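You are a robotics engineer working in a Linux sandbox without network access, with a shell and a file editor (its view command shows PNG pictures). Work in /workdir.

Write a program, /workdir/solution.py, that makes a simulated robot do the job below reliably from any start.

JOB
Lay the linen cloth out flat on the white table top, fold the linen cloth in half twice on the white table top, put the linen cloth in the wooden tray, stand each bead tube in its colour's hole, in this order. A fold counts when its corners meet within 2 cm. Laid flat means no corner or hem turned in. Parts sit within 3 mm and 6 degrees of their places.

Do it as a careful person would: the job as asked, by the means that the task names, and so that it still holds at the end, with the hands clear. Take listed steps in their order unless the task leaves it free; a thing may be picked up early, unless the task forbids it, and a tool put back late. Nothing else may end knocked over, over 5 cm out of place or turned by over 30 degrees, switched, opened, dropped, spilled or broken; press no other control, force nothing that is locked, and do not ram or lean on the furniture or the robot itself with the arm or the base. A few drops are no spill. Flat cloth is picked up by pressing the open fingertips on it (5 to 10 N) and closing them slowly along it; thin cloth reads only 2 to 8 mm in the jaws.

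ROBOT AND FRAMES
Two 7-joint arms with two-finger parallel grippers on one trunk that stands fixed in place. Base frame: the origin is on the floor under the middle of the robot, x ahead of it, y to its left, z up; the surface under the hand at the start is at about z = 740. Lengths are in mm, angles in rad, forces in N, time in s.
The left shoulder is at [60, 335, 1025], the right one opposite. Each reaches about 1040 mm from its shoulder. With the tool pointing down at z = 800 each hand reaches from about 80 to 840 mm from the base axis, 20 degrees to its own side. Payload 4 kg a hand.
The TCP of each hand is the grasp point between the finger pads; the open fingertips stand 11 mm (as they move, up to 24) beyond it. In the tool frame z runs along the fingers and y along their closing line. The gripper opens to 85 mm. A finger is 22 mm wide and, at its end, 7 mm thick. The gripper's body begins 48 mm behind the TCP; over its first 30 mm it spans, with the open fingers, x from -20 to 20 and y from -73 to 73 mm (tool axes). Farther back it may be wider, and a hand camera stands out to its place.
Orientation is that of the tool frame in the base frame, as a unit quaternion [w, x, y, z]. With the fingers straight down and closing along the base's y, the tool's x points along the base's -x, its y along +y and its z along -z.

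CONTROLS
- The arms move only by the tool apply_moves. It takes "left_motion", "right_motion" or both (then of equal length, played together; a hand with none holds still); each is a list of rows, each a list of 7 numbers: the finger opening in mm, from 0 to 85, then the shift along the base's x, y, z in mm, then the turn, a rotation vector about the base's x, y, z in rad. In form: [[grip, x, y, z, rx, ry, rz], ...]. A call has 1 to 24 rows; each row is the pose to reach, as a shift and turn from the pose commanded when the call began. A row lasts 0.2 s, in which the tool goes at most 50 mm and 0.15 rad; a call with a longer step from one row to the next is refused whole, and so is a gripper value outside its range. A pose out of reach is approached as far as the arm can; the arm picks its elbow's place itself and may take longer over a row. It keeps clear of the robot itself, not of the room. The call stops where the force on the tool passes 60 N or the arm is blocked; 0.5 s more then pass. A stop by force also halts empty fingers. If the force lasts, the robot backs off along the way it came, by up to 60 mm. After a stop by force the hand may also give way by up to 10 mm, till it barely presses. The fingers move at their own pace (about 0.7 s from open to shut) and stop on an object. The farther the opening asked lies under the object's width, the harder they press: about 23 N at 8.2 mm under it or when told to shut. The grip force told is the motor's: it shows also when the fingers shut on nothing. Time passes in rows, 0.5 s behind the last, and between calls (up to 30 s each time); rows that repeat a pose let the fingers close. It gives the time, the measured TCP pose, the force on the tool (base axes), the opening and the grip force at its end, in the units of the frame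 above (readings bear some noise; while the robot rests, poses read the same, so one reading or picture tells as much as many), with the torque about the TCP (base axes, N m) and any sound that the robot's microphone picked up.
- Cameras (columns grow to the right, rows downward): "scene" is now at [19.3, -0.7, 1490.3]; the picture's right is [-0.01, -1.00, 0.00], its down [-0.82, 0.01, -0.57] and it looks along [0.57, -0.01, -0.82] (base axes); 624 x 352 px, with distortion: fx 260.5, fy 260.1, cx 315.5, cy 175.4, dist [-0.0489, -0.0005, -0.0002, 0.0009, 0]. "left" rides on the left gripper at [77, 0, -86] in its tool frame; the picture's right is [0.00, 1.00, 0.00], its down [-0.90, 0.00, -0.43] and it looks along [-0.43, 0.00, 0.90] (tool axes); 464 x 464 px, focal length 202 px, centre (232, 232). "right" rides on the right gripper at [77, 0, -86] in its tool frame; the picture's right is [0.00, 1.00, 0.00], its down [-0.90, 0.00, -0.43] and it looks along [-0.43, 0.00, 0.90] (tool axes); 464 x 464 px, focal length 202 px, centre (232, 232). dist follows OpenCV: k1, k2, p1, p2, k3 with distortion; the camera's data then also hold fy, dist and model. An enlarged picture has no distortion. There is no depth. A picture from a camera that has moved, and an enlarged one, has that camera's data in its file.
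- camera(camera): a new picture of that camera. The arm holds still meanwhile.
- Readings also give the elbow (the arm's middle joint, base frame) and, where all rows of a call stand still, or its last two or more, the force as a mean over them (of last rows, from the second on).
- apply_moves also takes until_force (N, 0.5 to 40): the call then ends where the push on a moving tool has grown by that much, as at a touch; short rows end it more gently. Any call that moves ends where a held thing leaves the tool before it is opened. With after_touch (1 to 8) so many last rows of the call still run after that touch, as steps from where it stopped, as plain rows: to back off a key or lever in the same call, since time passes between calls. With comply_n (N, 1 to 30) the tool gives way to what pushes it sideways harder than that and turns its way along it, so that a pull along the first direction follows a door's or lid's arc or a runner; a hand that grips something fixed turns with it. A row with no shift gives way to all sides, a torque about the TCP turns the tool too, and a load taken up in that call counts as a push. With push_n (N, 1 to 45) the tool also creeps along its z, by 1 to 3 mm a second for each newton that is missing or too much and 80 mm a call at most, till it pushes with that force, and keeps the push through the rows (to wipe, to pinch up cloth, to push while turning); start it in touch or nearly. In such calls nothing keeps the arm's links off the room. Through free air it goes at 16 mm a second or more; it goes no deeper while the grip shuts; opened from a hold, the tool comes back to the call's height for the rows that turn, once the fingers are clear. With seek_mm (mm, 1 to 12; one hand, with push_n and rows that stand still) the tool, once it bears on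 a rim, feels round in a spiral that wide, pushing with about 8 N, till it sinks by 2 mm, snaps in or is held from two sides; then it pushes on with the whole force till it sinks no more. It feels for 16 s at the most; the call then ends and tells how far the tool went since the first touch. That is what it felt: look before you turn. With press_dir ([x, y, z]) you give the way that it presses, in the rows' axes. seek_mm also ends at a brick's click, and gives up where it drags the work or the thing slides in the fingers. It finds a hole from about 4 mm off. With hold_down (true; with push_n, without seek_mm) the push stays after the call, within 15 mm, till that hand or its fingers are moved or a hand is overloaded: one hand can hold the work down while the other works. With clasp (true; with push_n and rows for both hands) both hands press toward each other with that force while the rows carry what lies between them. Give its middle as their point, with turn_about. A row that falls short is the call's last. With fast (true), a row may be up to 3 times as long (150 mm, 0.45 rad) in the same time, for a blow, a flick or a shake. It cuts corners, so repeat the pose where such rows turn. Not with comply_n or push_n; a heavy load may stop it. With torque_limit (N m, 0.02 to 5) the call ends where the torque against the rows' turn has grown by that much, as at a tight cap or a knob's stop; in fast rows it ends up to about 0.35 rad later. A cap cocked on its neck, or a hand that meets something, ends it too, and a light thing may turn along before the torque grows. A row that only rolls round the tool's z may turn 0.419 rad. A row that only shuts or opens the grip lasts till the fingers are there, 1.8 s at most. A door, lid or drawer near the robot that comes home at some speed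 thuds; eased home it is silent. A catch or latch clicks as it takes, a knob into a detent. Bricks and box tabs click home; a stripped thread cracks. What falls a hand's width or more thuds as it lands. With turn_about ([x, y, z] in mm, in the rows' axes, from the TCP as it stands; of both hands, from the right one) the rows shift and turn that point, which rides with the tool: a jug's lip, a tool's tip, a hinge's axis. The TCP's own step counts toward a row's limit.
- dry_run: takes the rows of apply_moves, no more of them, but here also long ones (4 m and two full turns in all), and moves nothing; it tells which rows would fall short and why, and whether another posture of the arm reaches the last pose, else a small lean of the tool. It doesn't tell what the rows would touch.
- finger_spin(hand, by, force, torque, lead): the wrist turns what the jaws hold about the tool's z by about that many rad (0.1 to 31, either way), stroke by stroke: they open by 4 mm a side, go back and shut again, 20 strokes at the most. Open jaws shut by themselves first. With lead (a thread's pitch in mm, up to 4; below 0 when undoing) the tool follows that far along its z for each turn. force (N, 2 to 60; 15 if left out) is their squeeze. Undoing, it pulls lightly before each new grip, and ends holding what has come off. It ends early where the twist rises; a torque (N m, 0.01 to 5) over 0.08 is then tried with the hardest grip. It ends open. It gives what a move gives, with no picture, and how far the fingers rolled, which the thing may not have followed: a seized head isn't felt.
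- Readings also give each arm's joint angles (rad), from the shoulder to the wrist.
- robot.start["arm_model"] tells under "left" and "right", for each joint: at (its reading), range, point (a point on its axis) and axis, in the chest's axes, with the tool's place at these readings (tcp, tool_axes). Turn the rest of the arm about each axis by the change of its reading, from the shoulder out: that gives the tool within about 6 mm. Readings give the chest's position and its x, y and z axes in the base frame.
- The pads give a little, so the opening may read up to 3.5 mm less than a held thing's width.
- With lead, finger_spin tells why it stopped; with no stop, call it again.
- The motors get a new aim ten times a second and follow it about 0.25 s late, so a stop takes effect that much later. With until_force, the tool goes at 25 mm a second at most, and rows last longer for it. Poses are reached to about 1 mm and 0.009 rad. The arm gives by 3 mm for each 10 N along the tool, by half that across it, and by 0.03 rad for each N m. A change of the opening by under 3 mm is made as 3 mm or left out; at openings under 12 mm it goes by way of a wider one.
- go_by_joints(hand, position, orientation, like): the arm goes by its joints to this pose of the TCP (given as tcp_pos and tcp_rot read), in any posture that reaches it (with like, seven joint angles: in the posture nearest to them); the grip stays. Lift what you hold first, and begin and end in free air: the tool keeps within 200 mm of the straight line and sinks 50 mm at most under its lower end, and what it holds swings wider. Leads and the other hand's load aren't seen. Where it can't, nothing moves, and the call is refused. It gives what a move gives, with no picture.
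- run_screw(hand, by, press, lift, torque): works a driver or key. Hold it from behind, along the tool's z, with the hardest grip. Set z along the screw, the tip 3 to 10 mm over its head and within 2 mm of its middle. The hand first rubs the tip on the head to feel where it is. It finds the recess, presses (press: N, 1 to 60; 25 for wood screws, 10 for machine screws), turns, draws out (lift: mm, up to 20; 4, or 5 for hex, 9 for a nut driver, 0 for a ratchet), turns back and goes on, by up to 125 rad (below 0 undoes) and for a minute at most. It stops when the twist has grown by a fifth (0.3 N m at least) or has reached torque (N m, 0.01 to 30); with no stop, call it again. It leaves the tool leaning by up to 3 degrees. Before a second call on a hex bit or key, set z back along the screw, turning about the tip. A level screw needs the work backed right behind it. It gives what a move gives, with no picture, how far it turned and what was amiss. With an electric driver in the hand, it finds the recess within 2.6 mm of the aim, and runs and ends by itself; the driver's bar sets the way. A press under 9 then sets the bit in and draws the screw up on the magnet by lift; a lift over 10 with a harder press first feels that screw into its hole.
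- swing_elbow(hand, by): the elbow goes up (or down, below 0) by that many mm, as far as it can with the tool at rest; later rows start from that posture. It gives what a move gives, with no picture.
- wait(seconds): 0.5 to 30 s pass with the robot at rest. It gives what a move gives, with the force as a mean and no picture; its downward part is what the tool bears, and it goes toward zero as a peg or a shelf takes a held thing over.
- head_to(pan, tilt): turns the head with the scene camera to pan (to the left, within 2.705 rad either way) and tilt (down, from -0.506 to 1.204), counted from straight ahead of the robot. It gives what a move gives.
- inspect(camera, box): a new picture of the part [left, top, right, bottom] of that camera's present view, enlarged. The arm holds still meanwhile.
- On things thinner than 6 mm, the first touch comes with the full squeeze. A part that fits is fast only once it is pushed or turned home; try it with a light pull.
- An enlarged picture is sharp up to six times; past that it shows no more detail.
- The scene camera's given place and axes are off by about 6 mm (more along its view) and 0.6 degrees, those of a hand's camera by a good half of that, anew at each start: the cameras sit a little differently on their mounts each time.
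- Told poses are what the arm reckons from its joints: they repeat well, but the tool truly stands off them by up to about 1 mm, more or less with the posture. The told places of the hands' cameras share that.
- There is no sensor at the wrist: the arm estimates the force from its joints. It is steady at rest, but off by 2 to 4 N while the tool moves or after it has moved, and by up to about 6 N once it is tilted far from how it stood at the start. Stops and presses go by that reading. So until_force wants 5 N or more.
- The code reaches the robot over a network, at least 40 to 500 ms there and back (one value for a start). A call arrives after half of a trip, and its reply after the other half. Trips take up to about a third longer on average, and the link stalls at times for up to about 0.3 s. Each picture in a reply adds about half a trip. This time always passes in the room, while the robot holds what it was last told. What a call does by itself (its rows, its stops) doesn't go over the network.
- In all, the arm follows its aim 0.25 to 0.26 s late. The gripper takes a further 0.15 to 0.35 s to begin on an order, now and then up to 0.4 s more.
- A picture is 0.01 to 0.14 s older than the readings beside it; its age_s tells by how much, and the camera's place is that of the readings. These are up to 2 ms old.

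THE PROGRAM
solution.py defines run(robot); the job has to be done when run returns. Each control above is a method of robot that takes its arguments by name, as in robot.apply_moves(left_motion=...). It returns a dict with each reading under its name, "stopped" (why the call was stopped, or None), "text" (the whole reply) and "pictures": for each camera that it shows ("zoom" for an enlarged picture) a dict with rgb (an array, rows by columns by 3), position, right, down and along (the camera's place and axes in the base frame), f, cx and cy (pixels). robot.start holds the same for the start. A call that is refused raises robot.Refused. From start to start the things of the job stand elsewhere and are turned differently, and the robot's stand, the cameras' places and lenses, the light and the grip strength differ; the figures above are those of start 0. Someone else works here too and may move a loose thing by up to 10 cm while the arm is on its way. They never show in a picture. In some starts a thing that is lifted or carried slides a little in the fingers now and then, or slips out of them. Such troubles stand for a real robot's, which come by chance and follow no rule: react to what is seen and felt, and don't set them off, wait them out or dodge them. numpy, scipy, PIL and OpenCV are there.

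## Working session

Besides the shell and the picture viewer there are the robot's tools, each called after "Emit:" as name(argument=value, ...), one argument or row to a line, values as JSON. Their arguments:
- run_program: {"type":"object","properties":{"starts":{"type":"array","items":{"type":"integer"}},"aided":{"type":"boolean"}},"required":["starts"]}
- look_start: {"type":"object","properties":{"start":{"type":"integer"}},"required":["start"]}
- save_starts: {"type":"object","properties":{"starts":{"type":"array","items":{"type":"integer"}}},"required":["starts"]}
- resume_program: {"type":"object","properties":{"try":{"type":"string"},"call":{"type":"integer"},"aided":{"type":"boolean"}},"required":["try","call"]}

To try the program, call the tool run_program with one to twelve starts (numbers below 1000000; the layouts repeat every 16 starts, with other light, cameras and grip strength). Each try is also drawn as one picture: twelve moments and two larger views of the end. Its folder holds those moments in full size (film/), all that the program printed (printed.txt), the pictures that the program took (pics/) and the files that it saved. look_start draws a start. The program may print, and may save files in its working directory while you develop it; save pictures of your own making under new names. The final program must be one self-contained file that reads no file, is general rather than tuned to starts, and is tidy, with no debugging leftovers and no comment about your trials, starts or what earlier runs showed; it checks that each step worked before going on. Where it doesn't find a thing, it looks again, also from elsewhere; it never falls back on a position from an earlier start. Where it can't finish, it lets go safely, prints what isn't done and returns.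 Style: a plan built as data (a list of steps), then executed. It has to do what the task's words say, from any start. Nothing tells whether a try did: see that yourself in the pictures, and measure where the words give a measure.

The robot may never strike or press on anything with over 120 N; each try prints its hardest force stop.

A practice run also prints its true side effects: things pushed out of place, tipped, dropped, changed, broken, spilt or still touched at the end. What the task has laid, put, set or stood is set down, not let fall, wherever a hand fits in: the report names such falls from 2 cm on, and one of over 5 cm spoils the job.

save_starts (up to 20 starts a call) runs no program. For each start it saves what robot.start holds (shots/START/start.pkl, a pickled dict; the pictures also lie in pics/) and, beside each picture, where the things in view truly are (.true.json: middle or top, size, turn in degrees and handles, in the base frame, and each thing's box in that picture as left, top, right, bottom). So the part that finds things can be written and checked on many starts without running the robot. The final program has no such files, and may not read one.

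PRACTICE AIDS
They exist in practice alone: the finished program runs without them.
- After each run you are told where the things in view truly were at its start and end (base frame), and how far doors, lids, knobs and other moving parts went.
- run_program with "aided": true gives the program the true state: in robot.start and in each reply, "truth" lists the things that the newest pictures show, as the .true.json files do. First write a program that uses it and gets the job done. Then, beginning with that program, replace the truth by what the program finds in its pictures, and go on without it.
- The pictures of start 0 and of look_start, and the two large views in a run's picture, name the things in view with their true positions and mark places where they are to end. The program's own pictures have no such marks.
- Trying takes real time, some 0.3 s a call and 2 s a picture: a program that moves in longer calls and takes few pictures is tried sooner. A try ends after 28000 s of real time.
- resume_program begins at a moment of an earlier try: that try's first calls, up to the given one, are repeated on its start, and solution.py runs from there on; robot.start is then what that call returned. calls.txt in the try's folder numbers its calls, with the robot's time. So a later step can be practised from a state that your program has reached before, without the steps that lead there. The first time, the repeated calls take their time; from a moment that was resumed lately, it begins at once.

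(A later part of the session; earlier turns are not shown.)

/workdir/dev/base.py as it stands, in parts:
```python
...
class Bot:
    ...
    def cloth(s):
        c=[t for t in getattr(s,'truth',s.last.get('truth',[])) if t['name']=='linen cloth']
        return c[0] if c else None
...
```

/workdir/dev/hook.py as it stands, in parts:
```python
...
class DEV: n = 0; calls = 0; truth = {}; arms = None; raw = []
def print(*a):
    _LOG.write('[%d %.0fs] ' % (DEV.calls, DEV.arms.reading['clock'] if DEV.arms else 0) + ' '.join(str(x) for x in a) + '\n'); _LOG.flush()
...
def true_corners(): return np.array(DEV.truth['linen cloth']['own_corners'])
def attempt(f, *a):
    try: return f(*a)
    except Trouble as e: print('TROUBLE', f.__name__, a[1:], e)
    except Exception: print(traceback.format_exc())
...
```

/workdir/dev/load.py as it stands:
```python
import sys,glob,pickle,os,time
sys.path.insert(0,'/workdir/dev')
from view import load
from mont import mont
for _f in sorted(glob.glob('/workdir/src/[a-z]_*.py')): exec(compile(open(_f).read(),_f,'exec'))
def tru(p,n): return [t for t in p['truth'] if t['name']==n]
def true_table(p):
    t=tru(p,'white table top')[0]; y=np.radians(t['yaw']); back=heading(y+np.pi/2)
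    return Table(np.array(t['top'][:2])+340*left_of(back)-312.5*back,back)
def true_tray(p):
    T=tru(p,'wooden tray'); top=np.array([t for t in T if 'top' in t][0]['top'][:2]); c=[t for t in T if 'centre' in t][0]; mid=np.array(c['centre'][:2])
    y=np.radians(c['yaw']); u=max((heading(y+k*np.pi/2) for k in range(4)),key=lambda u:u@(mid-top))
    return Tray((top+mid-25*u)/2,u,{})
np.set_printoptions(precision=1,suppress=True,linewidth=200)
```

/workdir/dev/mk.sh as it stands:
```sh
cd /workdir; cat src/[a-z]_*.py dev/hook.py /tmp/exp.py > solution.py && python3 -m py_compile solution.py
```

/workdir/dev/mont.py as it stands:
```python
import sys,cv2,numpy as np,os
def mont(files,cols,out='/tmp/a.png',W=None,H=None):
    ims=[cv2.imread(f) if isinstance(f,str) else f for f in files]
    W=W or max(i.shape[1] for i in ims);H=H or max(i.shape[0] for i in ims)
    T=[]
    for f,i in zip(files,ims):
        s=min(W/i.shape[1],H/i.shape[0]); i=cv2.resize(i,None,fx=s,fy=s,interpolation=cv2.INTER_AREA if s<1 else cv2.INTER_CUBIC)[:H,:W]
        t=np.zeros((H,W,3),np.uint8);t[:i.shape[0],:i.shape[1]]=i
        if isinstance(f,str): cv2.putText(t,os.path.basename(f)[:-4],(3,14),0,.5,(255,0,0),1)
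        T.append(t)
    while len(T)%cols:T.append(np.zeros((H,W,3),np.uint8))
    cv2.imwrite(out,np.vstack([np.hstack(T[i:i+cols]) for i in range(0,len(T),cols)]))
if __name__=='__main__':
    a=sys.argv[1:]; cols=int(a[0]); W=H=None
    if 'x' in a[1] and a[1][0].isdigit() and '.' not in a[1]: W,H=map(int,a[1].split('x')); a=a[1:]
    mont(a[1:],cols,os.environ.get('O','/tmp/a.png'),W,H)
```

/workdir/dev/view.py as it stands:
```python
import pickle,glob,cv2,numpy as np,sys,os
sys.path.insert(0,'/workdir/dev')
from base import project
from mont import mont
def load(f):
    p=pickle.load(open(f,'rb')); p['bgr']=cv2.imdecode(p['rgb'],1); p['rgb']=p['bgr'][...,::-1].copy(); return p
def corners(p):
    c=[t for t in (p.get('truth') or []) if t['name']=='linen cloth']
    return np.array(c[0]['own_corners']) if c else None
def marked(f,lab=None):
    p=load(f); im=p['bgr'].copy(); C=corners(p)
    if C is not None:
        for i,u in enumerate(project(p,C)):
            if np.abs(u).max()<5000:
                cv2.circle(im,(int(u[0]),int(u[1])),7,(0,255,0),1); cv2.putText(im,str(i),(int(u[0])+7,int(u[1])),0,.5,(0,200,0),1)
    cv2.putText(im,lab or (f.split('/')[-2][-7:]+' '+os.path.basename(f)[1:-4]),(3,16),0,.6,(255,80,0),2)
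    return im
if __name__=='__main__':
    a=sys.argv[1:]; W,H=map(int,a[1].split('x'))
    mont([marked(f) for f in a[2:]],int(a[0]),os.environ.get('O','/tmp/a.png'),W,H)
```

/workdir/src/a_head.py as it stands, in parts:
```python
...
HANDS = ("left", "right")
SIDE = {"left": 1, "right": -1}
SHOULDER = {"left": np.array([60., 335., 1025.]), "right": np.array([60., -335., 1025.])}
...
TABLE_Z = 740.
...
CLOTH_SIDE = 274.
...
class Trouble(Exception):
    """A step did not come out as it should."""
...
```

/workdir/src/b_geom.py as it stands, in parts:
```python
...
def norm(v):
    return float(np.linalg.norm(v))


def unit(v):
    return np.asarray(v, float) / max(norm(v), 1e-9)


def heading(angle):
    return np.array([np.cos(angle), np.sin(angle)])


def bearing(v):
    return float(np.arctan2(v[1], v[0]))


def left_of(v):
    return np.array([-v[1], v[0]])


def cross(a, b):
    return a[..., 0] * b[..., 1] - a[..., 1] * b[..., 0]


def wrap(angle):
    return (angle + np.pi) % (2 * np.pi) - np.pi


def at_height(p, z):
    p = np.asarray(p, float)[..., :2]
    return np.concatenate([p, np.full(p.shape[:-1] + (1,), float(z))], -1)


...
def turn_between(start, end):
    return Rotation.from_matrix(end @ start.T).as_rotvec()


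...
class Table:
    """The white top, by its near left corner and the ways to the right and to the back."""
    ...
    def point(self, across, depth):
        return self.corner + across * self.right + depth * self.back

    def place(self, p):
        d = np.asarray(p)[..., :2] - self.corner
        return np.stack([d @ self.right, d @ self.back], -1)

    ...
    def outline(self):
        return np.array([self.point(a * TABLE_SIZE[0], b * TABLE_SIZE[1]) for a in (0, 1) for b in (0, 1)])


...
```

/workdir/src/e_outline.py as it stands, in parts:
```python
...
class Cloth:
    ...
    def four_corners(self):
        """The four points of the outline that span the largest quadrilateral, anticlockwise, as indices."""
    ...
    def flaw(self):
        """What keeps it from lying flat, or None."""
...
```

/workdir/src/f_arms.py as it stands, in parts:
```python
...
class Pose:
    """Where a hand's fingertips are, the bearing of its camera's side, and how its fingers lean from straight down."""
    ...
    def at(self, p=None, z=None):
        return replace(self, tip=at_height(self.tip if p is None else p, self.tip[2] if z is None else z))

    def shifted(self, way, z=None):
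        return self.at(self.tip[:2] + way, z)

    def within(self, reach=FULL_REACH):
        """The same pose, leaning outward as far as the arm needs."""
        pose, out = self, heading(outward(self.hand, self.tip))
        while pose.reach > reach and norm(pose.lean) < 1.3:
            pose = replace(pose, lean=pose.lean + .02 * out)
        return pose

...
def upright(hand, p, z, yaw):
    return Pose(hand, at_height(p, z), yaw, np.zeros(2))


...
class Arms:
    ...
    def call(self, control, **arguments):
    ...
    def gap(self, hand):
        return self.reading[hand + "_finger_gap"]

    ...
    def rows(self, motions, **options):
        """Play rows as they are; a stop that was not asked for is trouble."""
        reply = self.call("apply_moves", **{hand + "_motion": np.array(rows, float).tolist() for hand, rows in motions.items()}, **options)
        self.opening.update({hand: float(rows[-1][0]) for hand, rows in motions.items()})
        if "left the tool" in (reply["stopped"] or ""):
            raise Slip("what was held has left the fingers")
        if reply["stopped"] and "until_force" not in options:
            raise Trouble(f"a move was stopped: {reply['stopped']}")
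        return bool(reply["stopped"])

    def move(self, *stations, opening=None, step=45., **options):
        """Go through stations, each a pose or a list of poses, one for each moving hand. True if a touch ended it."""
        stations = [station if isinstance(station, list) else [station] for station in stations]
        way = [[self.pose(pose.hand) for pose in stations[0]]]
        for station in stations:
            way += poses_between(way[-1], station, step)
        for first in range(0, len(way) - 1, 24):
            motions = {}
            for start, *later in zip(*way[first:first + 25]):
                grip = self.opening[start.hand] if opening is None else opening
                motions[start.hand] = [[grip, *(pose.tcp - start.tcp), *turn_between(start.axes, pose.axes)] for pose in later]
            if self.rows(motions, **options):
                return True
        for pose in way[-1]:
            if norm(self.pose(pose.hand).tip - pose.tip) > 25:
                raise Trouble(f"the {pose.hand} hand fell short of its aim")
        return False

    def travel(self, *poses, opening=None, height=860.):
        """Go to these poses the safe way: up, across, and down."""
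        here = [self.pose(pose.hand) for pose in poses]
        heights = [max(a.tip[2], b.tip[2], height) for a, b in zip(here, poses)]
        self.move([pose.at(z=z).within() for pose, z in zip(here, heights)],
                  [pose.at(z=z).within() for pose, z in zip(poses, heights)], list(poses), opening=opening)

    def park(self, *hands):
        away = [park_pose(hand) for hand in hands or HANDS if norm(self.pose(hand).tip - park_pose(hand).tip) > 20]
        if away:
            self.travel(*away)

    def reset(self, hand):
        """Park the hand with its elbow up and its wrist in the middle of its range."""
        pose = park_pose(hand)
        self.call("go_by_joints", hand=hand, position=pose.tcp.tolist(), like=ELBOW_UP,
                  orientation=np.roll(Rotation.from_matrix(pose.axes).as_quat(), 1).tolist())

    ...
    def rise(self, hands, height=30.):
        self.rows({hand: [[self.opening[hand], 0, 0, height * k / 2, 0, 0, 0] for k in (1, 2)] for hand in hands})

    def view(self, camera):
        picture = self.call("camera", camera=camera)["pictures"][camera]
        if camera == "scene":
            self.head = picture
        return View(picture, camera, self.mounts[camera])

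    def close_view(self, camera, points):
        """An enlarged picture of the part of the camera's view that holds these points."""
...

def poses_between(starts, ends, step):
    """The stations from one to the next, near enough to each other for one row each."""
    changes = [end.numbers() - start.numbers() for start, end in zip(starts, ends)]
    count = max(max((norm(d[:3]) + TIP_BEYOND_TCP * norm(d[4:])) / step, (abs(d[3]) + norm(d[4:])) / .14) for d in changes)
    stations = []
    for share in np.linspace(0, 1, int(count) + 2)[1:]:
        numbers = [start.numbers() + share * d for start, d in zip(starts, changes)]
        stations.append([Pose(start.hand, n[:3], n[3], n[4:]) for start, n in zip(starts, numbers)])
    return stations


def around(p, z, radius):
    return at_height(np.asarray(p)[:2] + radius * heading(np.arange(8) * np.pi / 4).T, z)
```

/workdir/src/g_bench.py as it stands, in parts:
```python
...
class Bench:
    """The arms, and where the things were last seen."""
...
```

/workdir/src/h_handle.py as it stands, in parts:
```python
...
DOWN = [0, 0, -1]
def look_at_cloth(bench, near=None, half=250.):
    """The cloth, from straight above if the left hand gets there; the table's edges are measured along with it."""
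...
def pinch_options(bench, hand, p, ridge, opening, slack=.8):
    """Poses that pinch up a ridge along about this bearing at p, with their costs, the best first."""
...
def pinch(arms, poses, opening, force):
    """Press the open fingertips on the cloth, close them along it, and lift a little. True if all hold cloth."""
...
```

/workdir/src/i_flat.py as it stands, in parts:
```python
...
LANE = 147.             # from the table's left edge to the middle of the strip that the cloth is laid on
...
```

View /tmp/a.png

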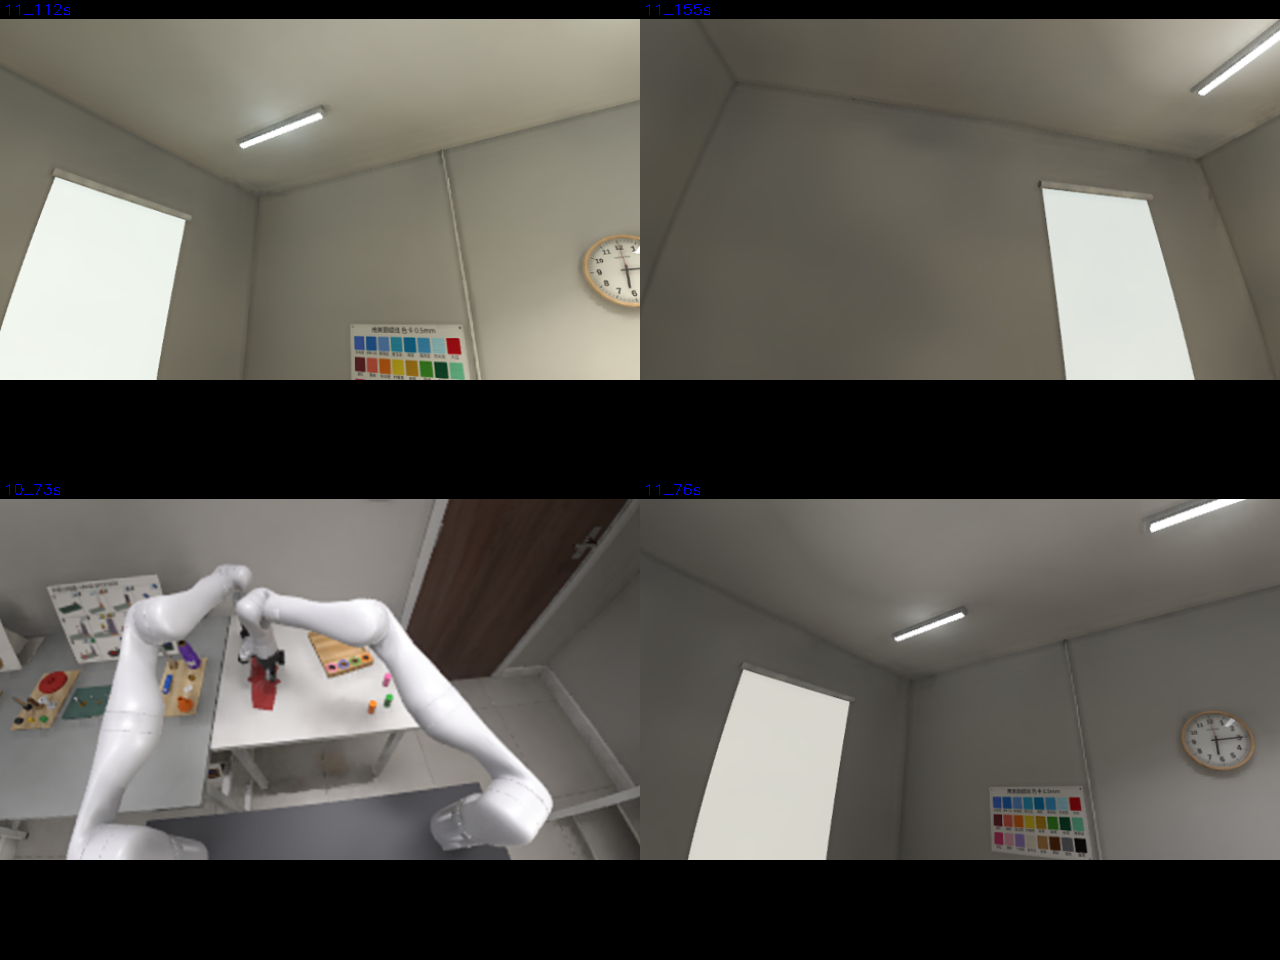

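```bash
cd /workdir; grep -n "dry\|'text'" runs/002_start4/printed.txt | cut -c1-700 | head -3; cat dev/kin.py | head -60; python3 - <<'EOF'
import pickle,glob,numpy as np
p=pickle.load(open('/workdir/runs/020_start11/d024_take_corners.pkl','rb')); print({k:np.round(v,2) for k,v in p['read'].items() if 'tcp' in k or 'elbow' in k or 'joint' in k})
EOF
```

```text
1:dict_keys(['stopped', 'text', 'clock', 'left_tcp_pos', 'left_tcp_rot', 'left_ft_force', 'left_torque', 'left_finger_gap', 'left_grasp_force', 'left_joint angles', 'left_elbow', 'right_tcp_pos', 'right_tcp_rot', 'right_ft_force', 'right_torque', 'right_finger_gap', 'right_grasp_force', 'right_joint angles', 'right_elbow', 'chest position', 'chest axes', 'head pan, tilt', 'truth', 'pictures', 'arm_model'])
23:head pan, tilt: [-0.04, 0.941] dict_keys(['stopped', 'text', 'clock', 'left_tcp_pos', 'left_tcp_rot', 'left_ft_force', 'left_torque', 'left_finger_gap', 'left_grasp_force', 'left_joint angles', 'left_elbow', 'right_tcp_pos', 'right_tcp_rot', 'right_ft_force', 'right_torque', 'right_finger_gap', 'right_grasp_force', 'right_joint angles', 'right_elbow', "left joints allow a turn about the tool's z of", 'chest position', 'chest axes', 'head pan, tilt', 'truth', 'pictures']) [] 1.0255358219146729
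28:{'stopped': None, 'text': 'left hand would fall short: row 1 (row 1: joint 4 at its end (1 is at the shoulder); short by 134.0 mm and 0.0 rad; no clear posture reaches the last pose from here)', 'left hand would fall short': 'row 1 (row 1: joint 4 at its end (1 is at the shoulder); short by 134.0 mm and 0.0 rad; no clear posture reaches the last pose from here)', 'truth': [{'name': 'linen cloth', 'centre': [567.0, 162.0, 760.0], 'corners': [[514.0, 107.0, 741.0], [571.0, 68.0, 744.0], [663.0, 206.0, 765.0], [492.0, 226.0, 755.0]], 'top_z': 792.0, 'own_corners': [[488.0, 203.0, 762.0], [552.0, 154.0, 741.0], [514.0, 107.0, 741.0], [656.0, 209.0, 741.0]], 'lies_open': 0.23}, {'name': 'white
def rodr(a,t):
    K=np.array([[0,-a[2],a[1]],[a[2],0,-a[0]],[-a[1],a[0],0]])
    return np.eye(3)+np.sin(t)*K+(1-np.cos(t))*K@K
class Kin:
    def __init__(s,start,h):
        m=start['arm_model'][h]; s.at=np.array(m['at']); s.P=np.array(m['point']); s.A=np.array([unit(a) for a in m['axis']])
        s.tcp=np.array(m['tcp']); s.R=np.array(m['tool_axes']).T; s.rng=np.array(m['range']); s.o=np.array(start['chest position'])
    def fk(s,q):
        R=np.eye(3);t=s.o.copy();P=[];A=[]
        for i in range(7):
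            P.append(R@s.P[i]+t);A.append(R@s.A[i])
            Ri=rodr(s.A[i],q[i]-s.at[i]); t=t+R@(s.P[i]-Ri@s.P[i]); R=R@Ri
        return R@s.tcp+t,R@s.R,np.array(P),np.array(A)
    def ik(s,p,R,q0,it=60):
        q=np.array(q0,float)
        for _ in range(it):
            x,Rx,P,A=s.fk(q); e=np.r_[(p-x)/300,Rot.from_matrix(R@Rx.T).as_rotvec()]
            if np.linalg.norm(e)<1e-3: break
            J=np.vstack([np.cross(A,x-P).T/300,A.T])
            d=J.T@np.linalg.solve(J@J.T+1e-3*np.eye(6),e); d*=min(1,.4/np.abs(d).max())
            q=np.clip(q+d,s.rng[:,0],s.rng[:,1])
        return q,np.linalg.norm(e)
{'left_tcp_pos': array([729.5, 190.6, 861.8]), 'left_tcp_rot': array([ 0.01,  0.96, -0.27,  0.03]), 'left_joint angles': array([ 0.09,  1.05, -0.32,  0.76,  0.27,  1.3 ,  0.23]), 'left_elbow': array([ 423.2,  302. , 1236.2]), 'right_tcp_pos': array([580.9,  96.9, 863.9]), 'right_tcp_rot': array([0.  , 0.73, 0.68, 0.  ]), 'right_joint angles': array([ 0.52,  1.11, -0.59,  0.7 ,  0.53,  1.43,  0.6 ]), 'right_elbow': array([ 388.9, -148.1, 1213.9]), "left joints allow a turn about the tool's z of": array([ 2.97, -3.49]), "right joints allow a turn about the tool's z of": array([ 4.01, -2.62])}
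```

```bash
cd /workdir; cat > /tmp/t.py <<'EOF'
exec(open('/workdir/dev/load.py').read())
for s in range(16):
    st=pickle.load(open(f'shots/{s}/start.pkl','rb')); import json
    tr=json.load(open(glob.glob(f'shots/{s}/pics/*scene*.true.json')[0])); tr=tr if isinstance(tr,list) else tr.get('things',tr)
    p={'truth':tr}; T=true_table(p); Y=true_tray(p)
    box=[Y.middle+25*Y.to_rack+a*117*Y.to_rack+b*92*left_of(Y.to_rack) for a in(-1,1) for b in(-1,1)]; B=T.place(np.array(box)); B=B[B[:,0].argsort()]
    print(s,'corner',T.corner.round(),'Lsh',T.place(SHOULDER['left']).round(),'tray',T.place(Y.middle).round(),'rack dir',int(np.degrees(wrap(bearing(Y.to_rack)-bearing(T.right)))),'leftmost',B[0].round(),B[1].round(),'tubes',[T.place(np.array(t['centre'])).astype(int).tolist() for t in tru(p,'bead tube') if T.place(np.array(t['centre']))[0]<400])
EOF
python3 /tmp/t.py
```

```text
0 corner [723. 426.] Lsh [ 534. -405.] tray [483. 278.] rack dir -72 leftmost [367. 337.] [439. 114.] tubes []
1 corner [360. 363.] Lsh [  28. -300.] tray [430. 113.] rack dir 15 leftmost [316. 176.] [367.  -1.] tubes [[316, 292]]
2 corner [723. 497.] Lsh [ 584. -354.] tray [415. 133.] rack dir 96 leftmost [306. 263.] [335.  31.] tubes []
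3 corner [410. 313.] Lsh [ -22. -350.] tray [415. 319.] rack dir -58 leftmost [289. 351.] [409. 150.] tubes []
4 corner [360. 363.] Lsh [  28. -300.] tray [417. 310.] rack dir -14 leftmost [304. 245.] [352. 423.] tubes [[397, 100]]
5 corner [723. 426.] Lsh [ 534. -405.] tray [414. 389.] rack dir -85 leftmost [314. 473.] [334. 239.] tubes []
6 corner [410. 363.] Lsh [  28. -350.] tray [466. 276.] rack dir 93 leftmost [367. 413.] [379. 179.] tubes []
7 corner [360. 363.] Lsh [  28. -300.] tray [422. 162.] rack dir 58 leftmost [295. 133.] [419. 332.] tubes []
8 corner [410. 413.] Lsh [  78. -350.] tray [456. 181.] rack dir 157 leftmost [289. 151.] [361. 321.] tubes []
9 corner [460. 363.] Lsh [  28. -400.] tray [422. 160.] rack dir 91 leftmost [326. 298.] [334.  64.] tubes []
10 corner [360. 363.] Lsh [  28. -300.] tray [424. 357.] rack dir -104 leftmost [299. 243.] [359. 469.] tubes []
11 corner [360. 313.] Lsh [ -22. -300.] tray [447. 380.] rack dir -76 leftmost [335. 447.] [392. 220.] tubes []
12 corner [360. 263.] Lsh [ -72. -300.] tray [452. 142.] rack dir 93 leftmost [353. 279.] [365.  45.] tubes []
13 corner [723. 497.] Lsh [ 584. -354.] tray [517. 109.] rack dir 173 leftmost [365.  35.] [387. 218.] tubes [[318, 256]]
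14 corner [360. 263.] Lsh [ -72. -300.] tray [405. 294.] rack dir 4 leftmost [305. 378.] [321. 195.] tubes []
15 corner [410. 413.] Lsh [  78. -350.] tray [400. 216.] rack dir -13 leftmost [290. 147.] [331. 326.] tubes []
```

```bash
cd /workdir; cat > /tmp/t.py <<'EOF'
exec(open('/workdir/dev/load.py').read())
n=0
for d in sorted(glob.glob('runs/01[89]_start*')+glob.glob('runs/02*_start*')):
    prev=None; T=None; n+=1
    for f in sorted(glob.glob(d+'/d*.pkl')):
        p=pickle.load(open(f,'rb'))
        if not p.get('truth'): continue
        if T is None and tru(p,'white table top'): T=true_table(p)
        tr=[t for t in tru(p,'wooden tray') if 'centre' in t]
        if not tr: continue
        c=np.array(tr[0]['centre'][:2]); 
        if prev is not None and norm(c-prev[0])>8: print(d[5:],f[-22:],round(p['read']['clock']),'tray',T.place(prev[0]).round(),'->',T.place(c).round(),prev[1],tr[0]['yaw'])
        prev=(c,tr[0]['yaw'])
print(n)
EOF
python3 /tmp/t.py
```

```text
020_start8 /d037_take_corners.pkl 109 tray [433. 190.] -> [448. 274.] -23.0 -22.0
27
```

```bash
cd /workdir; python3 - <<'EOF'
import re
f='src/f_arms.py'; s=open(f).read()
old=s[s.index("    def move(self"):s.index("    def travel(self")]
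new='''    def way_through(self, stations, step, turn_step):
        stations = [station if isinstance(station, list) else [station] for station in stations]
        way = [[self.pose(pose.hand) for pose in stations[0]]]
        for station in stations:
            way += poses_between(way[-1], station, step, turn_step)
        return way

    def rows_along(self, way, opening):
        return {start.hand: [[self.opening[start.hand] if opening is None else opening,
                              *(pose.tcp - start.tcp), *turn_between(start.axes, pose.axes)] for pose in later]
                for start, *later in zip(*way)}

    def move(self, *stations, opening=None, step=45., **options):
        """Go through stations, each a pose or a list of poses, one for each moving hand. True if a touch ended it."""
        way = self.way_through(stations, step, .14)
        for first in range(0, len(way) - 1, 24):
            if self.rows(self.rows_along(way[first:first + 25], opening), **options):
                return True
        for pose in way[-1]:
            if norm(self.pose(pose.hand).tip - pose.tip) > 25:
                raise Trouble(f"the {pose.hand} hand fell short of its aim")
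        return False

    def could_move(self, *stations):
        """Whether the arms would get through these stations without meeting their limits or each other."""
        motions = self.rows_along(self.way_through(stations, 500., 1.5)[:25], None)
        try:
            text = self.call("dry_run", **as_arguments(motions))["text"]
            print("dry", text[:230]) if "fall short" in text else None
            return "fall short" not in text
        except Trouble as trouble:
            print("dry", trouble)
            return False

'''
s=s.replace(old,new)
s=s.replace('''self.call("apply_moves", **{hand + "_motion": np.array(rows, float).tolist() for hand, rows in motions.items()}, **options)''','''self.call("apply_moves", **as_arguments(motions), **options)''')
s=s.replace("def poses_between(starts, ends, step):",'''def as_arguments(motions):
    return {hand + "_motion": np.array(rows, float).tolist() for hand, rows in motions.items()}


def poses_between(starts, ends, step, turn_step):''').replace("(abs(d[3]) + norm(d[4:])) / .14)","(abs(d[3]) + norm(d[4:])) / turn_step)")
old=s[s.index("    def travel(self"):s.index("    def park(self")]
new='''    def way_to(self, poses, height=860.):
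        """The stations of the safe way to these poses: up, across, and down."""
        here = [self.pose(pose.hand) for pose in poses]
        heights = [max(a.tip[2], b.tip[2], height) for a, b in zip(here, poses)]
        return [[pose.at(z=z).within() for pose, z in zip(ends, heights)] for ends in (here, poses)] + [list(poses)]

    def travel(self, *poses, opening=None, height=860.):
        self.move(*self.way_to(poses, height), opening=opening)

'''
s=s.replace(old,new)
open(f,'w').write(s)
EOF
cat > /tmp/exp.py <<'EOF'
def variant():
    import os
    k=int(open('/tmp/count').read()); open('/tmp/count','w').write(str(k+1)); return k
def sq(b,tag):
    c=look_at_cloth(b,true_corners()[:,:2].mean(0)); C=true_corners()
    print(tag,'sides',np.linalg.norm(C-np.roll(C,1,0),axis=1),'diag',np.linalg.norm(C[:2]-C[2:],axis=1),'z',C[:,2]-740,'area',round(c.area/274**2,3),DEV.truth['linen cloth']['lies_open'],DEV.truth['linen cloth']['top_z'],c.flaw()); return c
def stretch(b,P,L=12,f=4):
    arms=b.arms; best=None
    for A in (P,P[::-1]):
        u=unit(A[0]-A[1])
        o=[pinch_options(b,h,p,bearing(u)+np.pi/2,0,1.5)[:1] for h,p in zip(HANDS,A)]
        if o[0] and o[1]:
            poses=[o[0][0][1],o[1][0][1]]; cost=o[0][0][0]+o[1][0][0]+(0 if cross(SHOULDER['left'][:2]-SHOULDER['right'][:2],A[0]-A[1])**2<1e9 else 0)-2*(unit(A[0]-A[1])[1])
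            if best is None or cost<best[0]: best=(cost,poses,u)
    _,poses,u=best
    print('can',arms.could_move(*arms.way_to([p.at(z=795) for p in poses]),poses))
    arms.travel(*[p.at(z=795) for p in poses],opening=0); arms.move([p.at(z=748+11*np.sin(norm(p.lean))) for p in poses])
    arms.rows({h:[[0,*(SIDE[h]*k*u),0,0,0,0] for k in [0,0,0,0,*np.arange(3,L+1,3)]] for h in HANDS},push_n=f,press_dir=DOWN); print([arms.reading[h+'_ft_force'] for h in HANDS]); arms.rise(HANDS,50)
def run(robot):
    b=Bench(robot); attempt(find_the_table,b); k=variant()%2
    c=sq(b,'start')
    for rnd in range(2):
        P=c.outline[c.four_corners()]; m=P.mean(0); order=[0,1] if norm(P[0]-P[2])>norm(P[1]-P[3]) else [1,0]
        if k==0:
            for i in order:
                for j in (i,i+2): way=unit(P[j]-m); attempt(stroke,b,P[j]-30*way,way)
        else:
            for i in order: attempt(stretch,b,[P[j]-32*unit(P[j]-m) for j in (i,i+2)],15)
        c=sq(b,'strokes' if k==0 else 'stretch')
EOF
echo 0 > /tmp/count; sh dev/mk.sh
```

```text
(no output)
```

Emit:
resume_program(
  try="020_start4",
  call=74,
  aided=true,
)

```text
start 4: the program ran to its end; ended at 276 s after 42 calls; force stops 0; side effects: none; picture: runs/021_start4/film.png
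truly, at the start (base frame, mm): linen cloth middle [567.0, 162.0, 760.0], its own corners [[488.0, 203.0, 762.0], [552.0, 154.0, 741.0], [514.0, 107.0, 741.0], [656.0, 209.0, 741.0]], 23% lying open; white table top top [672.0, 23.0, 740.0], turned -90.0 degrees; wooden tray top [670.0, -54.0, 745.0], turned 165.0 degrees; wooden tray middle [663.0, -78.0, 754.0], turned 165.0 degrees; bead tube middle [460.0, -34.0, 768.0], turned -60.0 degrees; bead tube middle [493.0, -203.0, 768.0], turned -27.0 degrees; bead tube middle [737.0, -282.0, 768.0], turned -27.0 degrees; bead tube middle [562.0, -262.0, 768.0], turned 70.0 degrees; cone holder middle [513.0, 468.0, 774.0], turned -90.0 degrees; tension disc middle [577.0, 468.0, 762.0], turned -90.0 degrees; tension weight middle [629.0, 468.0, 759.0], turned -90.0 degrees; violet cord cone middle [693.0, 468.0, 813.0], turned -90.0 degrees; spooler parts board middle [605.0, 508.0, 757.0], turned -90.0 degrees; tension disc middle [511.0, 548.0, 762.0], turned -90.0 degrees; guide arm middle [604.0, 548.0, 765.0], turned -90.0 degrees; guide mast middle [695.0, 548.0, 835.0], turned -90.0 degrees
truly, at the end (base frame, mm): linen cloth middle [607.0, 242.0, 742.0], its own corners [[477.0, 387.0, 741.0], [464.0, 112.0, 741.0], [736.0, 96.0, 742.0], [747.0, 361.0, 741.0]], 98% lying open; white table top top [672.0, 23.0, 740.0], turned -90.0 degrees; wooden tray top [670.0, -54.0, 745.0], turned 165.0 degrees; wooden tray middle [663.0, -78.0, 754.0], turned 165.0 degrees; bead tube middle [460.0, -34.0, 768.0], turned -60.0 degrees; bead tube middle [493.0, -203.0, 768.0], turned -27.0 degrees; bead tube middle [737.0, -282.0, 768.0], turned -27.0 degrees; bead tube middle [562.0, -262.0, 768.0], turned 70.0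 degrees; cone holder middle [513.0, 468.0, 774.0], turned -90.0 degrees; tension disc middle [577.0, 468.0, 762.0], turned -90.0 degrees; violet cord cone middle [693.0, 468.0, 813.0], turned -90.0 degrees; tension weight middle [629.0, 468.0, 759.0], turned -90.0 degrees; spooler parts board middle [605.0, 508.0, 757.0], turned -90.0 degrees; guide mast middle [695.0, 548.0, 835.0], turned -90.0 degrees; tension disc middle [511.0, 548.0, 762.0], turned -90.0 degrees; guide arm middle [604.0, 548.0, 765.0], turned -90.0 degrees
```

Emit:
resume_program(
  try="020_start4",
  call=74,
  aided=true,
)

```text
start 4: the program ran to its end; ended at 258 s after 30 calls; force stops 0; side effects: none; picture: runs/022_start4/film.png
truly, at the start (base frame, mm): linen cloth middle [567.0, 162.0, 760.0], its own corners [[488.0, 203.0, 762.0], [552.0, 154.0, 741.0], [514.0, 107.0, 741.0], [656.0, 209.0, 741.0]], 23% lying open; white table top top [672.0, 23.0, 740.0], turned -90.0 degrees; wooden tray top [670.0, -54.0, 745.0], turned 165.0 degrees; wooden tray middle [663.0, -78.0, 754.0], turned 165.0 degrees; bead tube middle [460.0, -34.0, 768.0], turned -60.0 degrees; bead tube middle [493.0, -203.0, 768.0], turned -27.0 degrees; bead tube middle [737.0, -282.0, 768.0], turned -27.0 degrees; bead tube middle [562.0, -262.0, 768.0], turned 70.0 degrees; cone holder middle [513.0, 468.0, 774.0], turned -90.0 degrees; tension disc middle [577.0, 468.0, 762.0], turned -90.0 degrees; tension weight middle [629.0, 468.0, 759.0], turned -90.0 degrees; violet cord cone middle [693.0, 468.0, 813.0], turned -90.0 degrees; spooler parts board middle [605.0, 508.0, 757.0], turned -90.0 degrees; tension disc middle [511.0, 548.0, 762.0], turned -90.0 degrees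; guide arm middle [604.0, 548.0, 765.0], turned -90.0 degrees; guide mast middle [695.0, 548.0, 835.0], turned -90.0 degrees
truly, at the end (base frame, mm): linen cloth middle [572.0, 221.0, 742.0], its own corners [[448.0, 364.0, 741.0], [423.0, 94.0, 741.0], [693.0, 75.0, 743.0], [716.0, 348.0, 741.0]], 94% lying open; white table top top [672.0, 23.0, 740.0], turned -90.0 degrees; wooden tray top [670.0, -54.0, 745.0], turned 165.0 degrees; wooden tray middle [663.0, -78.0, 754.0], turned 165.0 degrees; bead tube middle [460.0, -34.0, 768.0], turned -60.0 degrees; bead tube middle [493.0, -203.0, 768.0], turned -27.0 degrees; bead tube middle [737.0, -282.0, 768.0], turned -27.0 degrees; bead tube middle [562.0, -262.0, 768.0], turned 70.0 degrees; cone holder middle [513.0, 468.0, 774.0], turned -90.0 degrees; tension disc middle [577.0, 468.0, 762.0], turned -90.0 degrees; violet cord cone middle [693.0, 468.0, 813.0], turned -90.0 degrees; tension weight middle [629.0, 468.0, 759.0], turned -90.0 degrees; tension disc middle [511.0, 548.0, 762.0], turned -90.0 degrees; spooler parts board middle [605.0, 508.0, 757.0], turned -90.0 degrees; guide mast middle [695.0, 548.0, 835.0], turned -90.0 degrees; guide arm middle [604.0, 548.0, 765.0], turned -90.0 degrees
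```

```bash
cd /workdir; cat runs/021_start4/log.txt runs/022_start4/log.txt | cut -c1-220; python3 dev/view.py 4 400x400 $(ls runs/021_start4/d*look_at*| tail -2) $(ls runs/022_start4/d*look_at* | tail -2)
```

```text
[6 209s] start sides [256.5 272.5 251.2 253.8] diag [366.3 364.7] z [1. 1. 1. 1.] area 0.88 0.88 770.0 it is not spread out
[24 242s] strokes sides [264.1 273.6 269.7 269.3] diag [385.8 375.4] z [1. 1. 1. 1.] area 0.957 0.96 754.0 None
[42 276s] strokes sides [271.2 275.3 272.5 265.2] diag [389.6 376.9] z [1. 1. 2. 1.] area 0.971 0.98 751.0 a corner is turned in
[6 209s] start sides [256.5 272.5 251.2 253.8] diag [366.3 364.7] z [1. 1. 1. 1.] area 0.881 0.88 770.0 it is not spread out
[7 209s] can True
[10 219s] [[-4.1, -1.4, 4.5], [2.4, 3.5, 3.3]]
[12 220s] can True
[15 227s] [[-0.6, 0.2, 1.1], [0.1, 2.4, 4.4]]
[18 233s] stretch sides [263.5 272.2 269.5 271.7] diag [376.8 384.8] z [1. 1. 2. 1.] area 0.943 0.94 750.0 None
[19 233s] can True
[22 243s] [[-3.3, 0.3, 4.3], [2.3, 3.2, 3.8]]
[24 244s] can True
[27 252s] [[1.1, -1.2, 3.5], [-0.1, 2.1, 5.3]]
[30 258s] stretch sides [268.5 271.2 270.7 274. ] diag [378.9 387.8] z [1. 1. 3. 1.] area 0.95 0.94 748.0 None
```

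View /tmp/a.png

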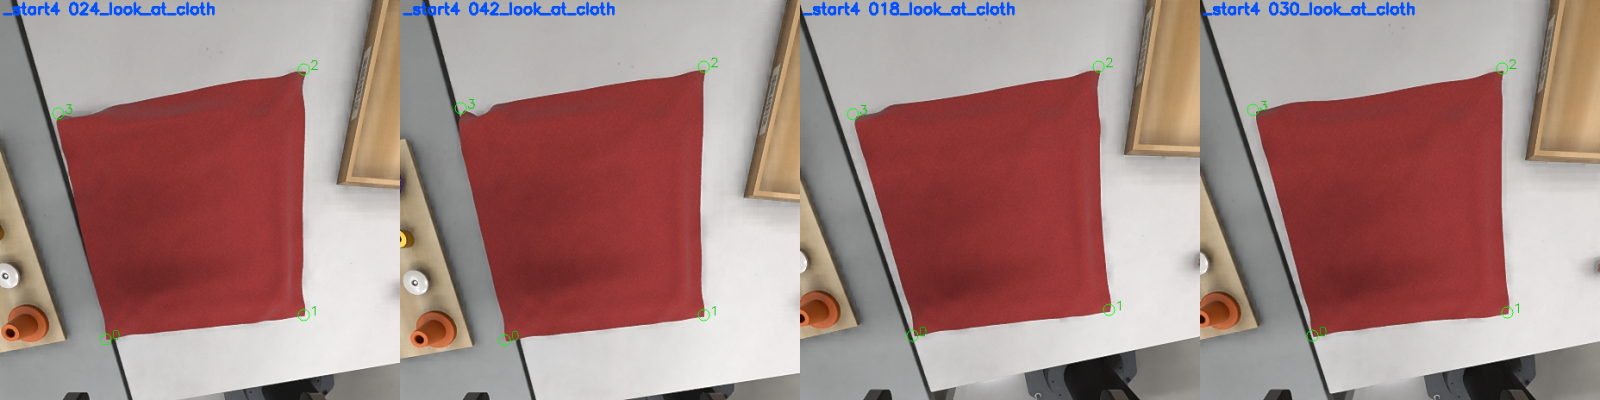

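```bash
cd /workdir; cat > src/j_folds.py <<'EOF'
# ---------------------------------------------------------------- folding the cloth

RIDGE_OPENING, RIDGE_INSET = 64., 18.
TENT_Z = TABLE_Z + 52


def squared_corners(cloth, table):
    """The cloth's four corners: near left, near right, far right, far left."""
    points = cloth.outline[cloth.four_corners()]
    return np.roll(points, -int(np.argmin((points - points.mean(0)) @ (table.right + table.back))), 0)


def side_pose(bench, hand, p, across, opening):
    """The pose that pinches a ridge running this way at p."""
    options = pinch_options(bench, hand, p, bearing(across), opening, 0.)
    if not options:
        raise Trouble(f"the {hand} hand cannot get at the cloth's side")
    return options[0][1]


def press_open(arms, hands, opening, force=6., way=np.zeros(2)):
    """Open the fingers while they press on the cloth, so that they spread the ridge they made."""
    grips = [0, 0, 0, *np.linspace(14, opening, int(opening / 11)), opening, opening]
    arms.rows({hand: [[grip, *(way * grip / 2), 0, 0, 0, 0] for grip in grips] for hand in hands}, push_n=force, press_dir=DOWN)
    arms.rise(hands, 50)


def fold_once(bench, cloth):
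    arms, table = bench.arms, bench.table
    corners = squared_corners(cloth, table)
    ends = [(corners[0] + corners[3]) / 2, (corners[1] + corners[2]) / 2]
    across = unit(ends[1] - ends[0])
    poses = [side_pose(bench, hand, end + SIDE[hand] * RIDGE_INSET * across, across, RIDGE_OPENING) for hand, end in zip(HANDS, ends)]
    arms.travel(*(pose.at(z=TABLE_Z + 55) for pose in poses), opening=RIDGE_OPENING)
    pinch(arms, poses, RIDGE_OPENING, 12)
    poses = [pose.shifted(-3 * SIDE[pose.hand] * across, TENT_Z) for pose in poses]
    arms.move(poses, step=15)
    tent(bench, poses)
    span = norm(poses[1].tip - poses[0].tip)
    swing = wrap(bearing(table.right) - bearing(across))

    def hands_at(depth, height):
        return [upright(pose.hand, table.point(LANE - SIDE[pose.hand] * span / 2, depth), TABLE_Z + height, pose.yaw + swing).within()
                for pose in poses]
    hang = CLOTH_SIDE / 2 - RIDGE_OPENING / 2
    arms.move([pose.at(z=TABLE_Z + hang + 25).within() for pose in poses], *[hands_at(-50, hang + 25)] * 3, step=35)
    arms.move(*(hands_at(*place) for place in ((-50, hang - 45), (10, 55), (80, 35), (150, 16))), step=22)
    arms.move(*[hands_at(150, 16)] * 3, opening=30)
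    arms.move(hands_at(160 + RIDGE_OPENING / 2, 12), hands_at(170 + RIDGE_OPENING / 2, 72), step=15)


EOF
cat >> dev/hook.py <<'EOF'
def variant():
    k=int(open('/tmp/count').read()); open('/tmp/count','w').write(str(k+1)); return k
def rel(b):
    C=true_corners(); return np.round(np.c_[b.table.place(C),C[:,2]-740]).astype(int).tolist()
def dists():
    C=true_corners(); return {'%d%d'%(i,j):int(round(norm(C[i]-C[j]))) for i in range(4) for j in range(i) if norm(C[i]-C[j])<90}
def tent(b,poses):
    for h in HANDS: b.arms.view(h)
    b.arms.close_view('scene',around((poses[0].tip+poses[1].tip)/2,740,200))
    m=(poses[0].tip+poses[1].tip)[:2]/2; u=left_of(unit(poses[1].tip-poses[0].tip)[:2])
    print('tent',[b.arms.gap(h) for h in HANDS],(true_corners()[:,:2]-m)@u)
EOF
cat > /tmp/exp.py <<'EOF'
def run(robot):
    b=Bench(robot); attempt(find_the_table,b)
    c=look_at_cloth(b); attempt(fold_once,b,c); c=look_at_cloth(b,b.table.point(LANE,120)); print('fold1',rel(b),dists())
    for h in HANDS: b.arms.reset(h)
    print('end')
EOF
sh dev/mk.sh; tail -1 runs/022_start4/calls.txt
```

```text
104 257.9 s inspect
```

Emit:
resume_program(
  try="022_start4",
  call=104,
  aided=true,
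)

```text
start 4: the program ran to its end; ended at 306 s after 23 calls; force stops 0; side effects: none; picture: runs/023_start4/film.png
truly, at the start (base frame, mm): linen cloth middle [567.0, 162.0, 760.0], its own corners [[488.0, 203.0, 762.0], [552.0, 154.0, 741.0], [514.0, 107.0, 741.0], [656.0, 209.0, 741.0]], 23% lying open; white table top top [672.0, 23.0, 740.0], turned -90.0 degrees; wooden tray top [670.0, -54.0, 745.0], turned 165.0 degrees; wooden tray middle [663.0, -78.0, 754.0], turned 165.0 degrees; bead tube middle [460.0, -34.0, 768.0], turned -60.0 degrees; bead tube middle [493.0, -203.0, 768.0], turned -27.0 degrees; bead tube middle [737.0, -282.0, 768.0], turned -27.0 degrees; bead tube middle [562.0, -262.0, 768.0], turned 70.0 degrees; cone holder middle [513.0, 468.0, 774.0], turned -90.0 degrees; tension disc middle [577.0, 468.0, 762.0], turned -90.0 degrees; tension weight middle [629.0, 468.0, 759.0], turned -90.0 degrees; violet cord cone middle [693.0, 468.0, 813.0], turned -90.0 degrees; spooler parts board middle [605.0, 508.0, 757.0], turned -90.0 degrees; tension disc middle [511.0, 548.0, 762.0], turned -90.0 degrees; guide arm middle [604.0, 548.0, 765.0], turned -90.0 degrees; guide mast middle [695.0, 548.0, 835.0], turned -90.0 degrees
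truly, at the end (base frame, mm): linen cloth middle [485.0, 222.0, 743.0], its own corners [[433.0, 364.0, 743.0], [416.0, 89.0, 742.0], [418.0, 84.0, 743.0], [428.0, 360.0, 746.0]], 48% lying open; white table top top [672.0, 23.0, 740.0], turned -90.0 degrees; wooden tray top [670.0, -54.0, 745.0], turned 165.0 degrees; wooden tray middle [663.0, -78.0, 754.0], turned 165.0 degrees; bead tube middle [460.0, -34.0, 768.0], turned -60.0 degrees; bead tube middle [493.0, -203.0, 768.0], turned -27.0 degrees; bead tube middle [737.0, -282.0, 768.0], turned -27.0 degrees; bead tube middle [562.0, -262.0, 768.0], turned 70.0 degrees; cone holder middle [513.0, 468.0, 774.0], turned -90.0 degrees; tension disc middle [511.0, 548.0, 762.0], turned -90.0 degrees; tension disc middle [577.0, 468.0, 762.0], turned -90.0 degrees; guide arm middle [604.0, 548.0, 765.0], turned -90.0 degrees; spooler parts board middle [605.0, 508.0, 757.0], turned -90.0 degrees; tension weight middle [629.0, 468.0, 759.0], turned -90.0 degrees; guide mast middle [695.0, 548.0, 835.0], turned -90.0 degrees; violet cord cone middle [693.0, 468.0, 813.0], turned -90.0 degrees
```

```bash
cd /workdir; cat runs/023_start4/log.txt | cut -c1-220; tail -1 runs/023_start4/calls.txt; python3 dev/view.py 4 450x450 runs/023_start4/d*tent* $(ls runs/023_start4/d*look_at*| tail -1)
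```

```text
[11 286s] pinched [('left', 2.0), ('right', 2.0)]
[15 287s] tent [2.0, 2.0] [-83.8 -83.7  83.1  92.1]
[21 302s] fold1 [[4, 65, 3], [279, 53, 2], [284, 55, 3], [8, 60, 6]] {'21': 5, '30': 7}
[23 306s] end
127 306.1 s go_by_joints
```

View /tmp/a.png

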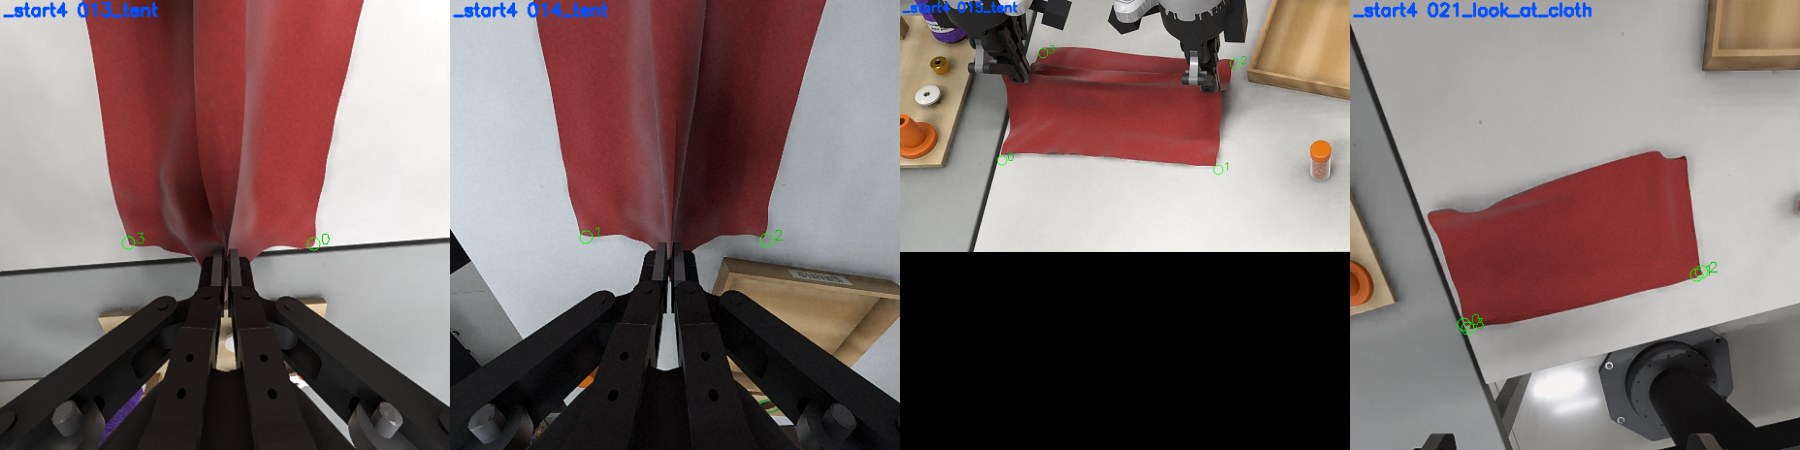

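```bash
cd /workdir; cat >> dev/hook.py <<'EOF'
def quick(robot):
    b=Bench(robot); b.arms.call('camera',camera='scene'); t=DEV.truth['white table top top']; y=np.radians(t['yaw']); back=heading(y+np.pi/2)
    b.table=Table(np.array(t['top'][:2])+340*left_of(back)-312.5*back,back); return b
def snap(b,p=None,r=190):
    b.arms.close_view('scene',around(b.table.point(145,130) if p is None else p,780,r))
    if max(abs(true_corners()[:,2]-740))<500: print('  ',[b.arms.gap(h) for h in HANDS],rel(b))
def verdict(b,tag):
    c=look_at_cloth(b,true_corners()[:,:2].mean(0)*.5+.5*np.array(DEV.truth['linen cloth']['centre'][:2]),150); C=true_corners()
    print('RESULT',tag,'MAX',round(max(norm(x-y) for x in C for y in C)),rel(b),'top',DEV.truth['linen cloth']['top_z']-740,'open',DEV.truth['linen cloth']['lies_open']); return c
EOF
cat > /tmp/exp.py <<'EOF'
V=[dict(a=45,d=2,g=40,l1=0,l2=0),dict(a=45,d=2,g=40,l1=.8,l2=.6),dict(a=68,d=-3,g=30,l1=.8,l2=.6)]
def run(robot):
    b=quick(robot); arms=b.arms; T=b.table; v=V[variant()]; print(v); C=true_corners()[:,:2]; t=T.place(C)[:,0]; o=np.argsort(t)
    A=C[o[2:]].mean(0); B=C[o[:2]].mean(0); u=unit(B-A); w=-left_of(u); w*=np.sign(w@T.back)
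    p=A+v['a']*w+v['d']*u; L=norm(B-A)-2*v['d']
    def at(x,z,k): return Pose('left',at_height(p+x*u,740+z),bearing(u),u*(v['l1']*(1-k)-v['l2']*k))
    arms.travel(at(0,55,0),opening=v['g']); ok=pinch(arms,[at(0,0,0)],v['g'],9); snap(b)
    arms.move(at(25,55,.15),at(80,105,.45),at(138,120,.7),step=20); snap(b)
    arms.move(at(200,85,.95),at(250,45,1),at(L-8,24,1),step=15); snap(b)
    arms.move(*[at(L-8,24,1)]*3,opening=40); arms.move(at(L+25,50,1),at(L+25,110,.5),step=20)
    verdict(b,v)
EOF
echo 0 > /tmp/count; sh dev/mk.sh
```

```text
(no output)
```

Emit:
resume_program(
  try="023_start4",
  call=127,
  aided=true,
)

```text
start 4: the program ran to its end; ended at 335 s after 15 calls; force stops 0; side effects: none; picture: runs/024_start4/film.png
truly, at the start (base frame, mm): linen cloth middle [567.0, 162.0, 760.0], its own corners [[488.0, 203.0, 762.0], [552.0, 154.0, 741.0], [514.0, 107.0, 741.0], [656.0, 209.0, 741.0]], 23% lying open; white table top top [672.0, 23.0, 740.0], turned -90.0 degrees; wooden tray top [670.0, -54.0, 745.0], turned 165.0 degrees; wooden tray middle [663.0, -78.0, 754.0], turned 165.0 degrees; bead tube middle [460.0, -34.0, 768.0], turned -60.0 degrees; bead tube middle [493.0, -203.0, 768.0], turned -27.0 degrees; bead tube middle [737.0, -282.0, 768.0], turned -27.0 degrees; bead tube middle [562.0, -262.0, 768.0], turned 70.0 degrees; cone holder middle [513.0, 468.0, 774.0], turned -90.0 degrees; tension disc middle [577.0, 468.0, 762.0], turned -90.0 degrees; tension weight middle [629.0, 468.0, 759.0], turned -90.0 degrees; violet cord cone middle [693.0, 468.0, 813.0], turned -90.0 degrees; spooler parts board middle [605.0, 508.0, 757.0], turned -90.0 degrees; tension disc middle [511.0, 548.0, 762.0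], turned -90.0 degrees; guide arm middle [604.0, 548.0, 765.0], turned -90.0 degrees; guide mast middle [695.0, 548.0, 835.0], turned -90.0 degrees
truly, at the end (base frame, mm): linen cloth middle [490.0, 320.0, 748.0], its own corners [[429.0, 359.0, 743.0], [445.0, 388.0, 775.0], [438.0, 364.0, 759.0], [423.0, 354.0, 747.0]], 22% lying open; white table top top [672.0, 23.0, 740.0], turned -90.0 degrees; wooden tray top [670.0, -54.0, 745.0], turned 165.0 degrees; wooden tray middle [663.0, -78.0, 754.0], turned 165.0 degrees; bead tube middle [460.0, -34.0, 768.0], turned -60.0 degrees; bead tube middle [493.0, -203.0, 768.0], turned -27.0 degrees; bead tube middle [737.0, -282.0, 768.0], turned -27.0 degrees; bead tube middle [562.0, -262.0, 768.0], turned 70.0 degrees; cone holder middle [513.0, 468.0, 774.0], turned -90.0 degrees; tension disc middle [577.0, 468.0, 762.0], turned -90.0 degrees; tension disc middle [511.0, 548.0, 762.0], turned -90.0 degrees; tension weight middle [629.0, 468.0, 759.0], turned -90.0 degrees; spooler parts board middle [605.0, 508.0, 757.0], turned -90.0 degrees; violet cord cone middle [693.0, 468.0, 813.0], turned -90.0 degrees; guide arm middle [604.0, 548.0, 765.0], turned -90.0 degrees; guide mast middle [695.0, 548.0, 835.0], turned -90.0 degrees
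```

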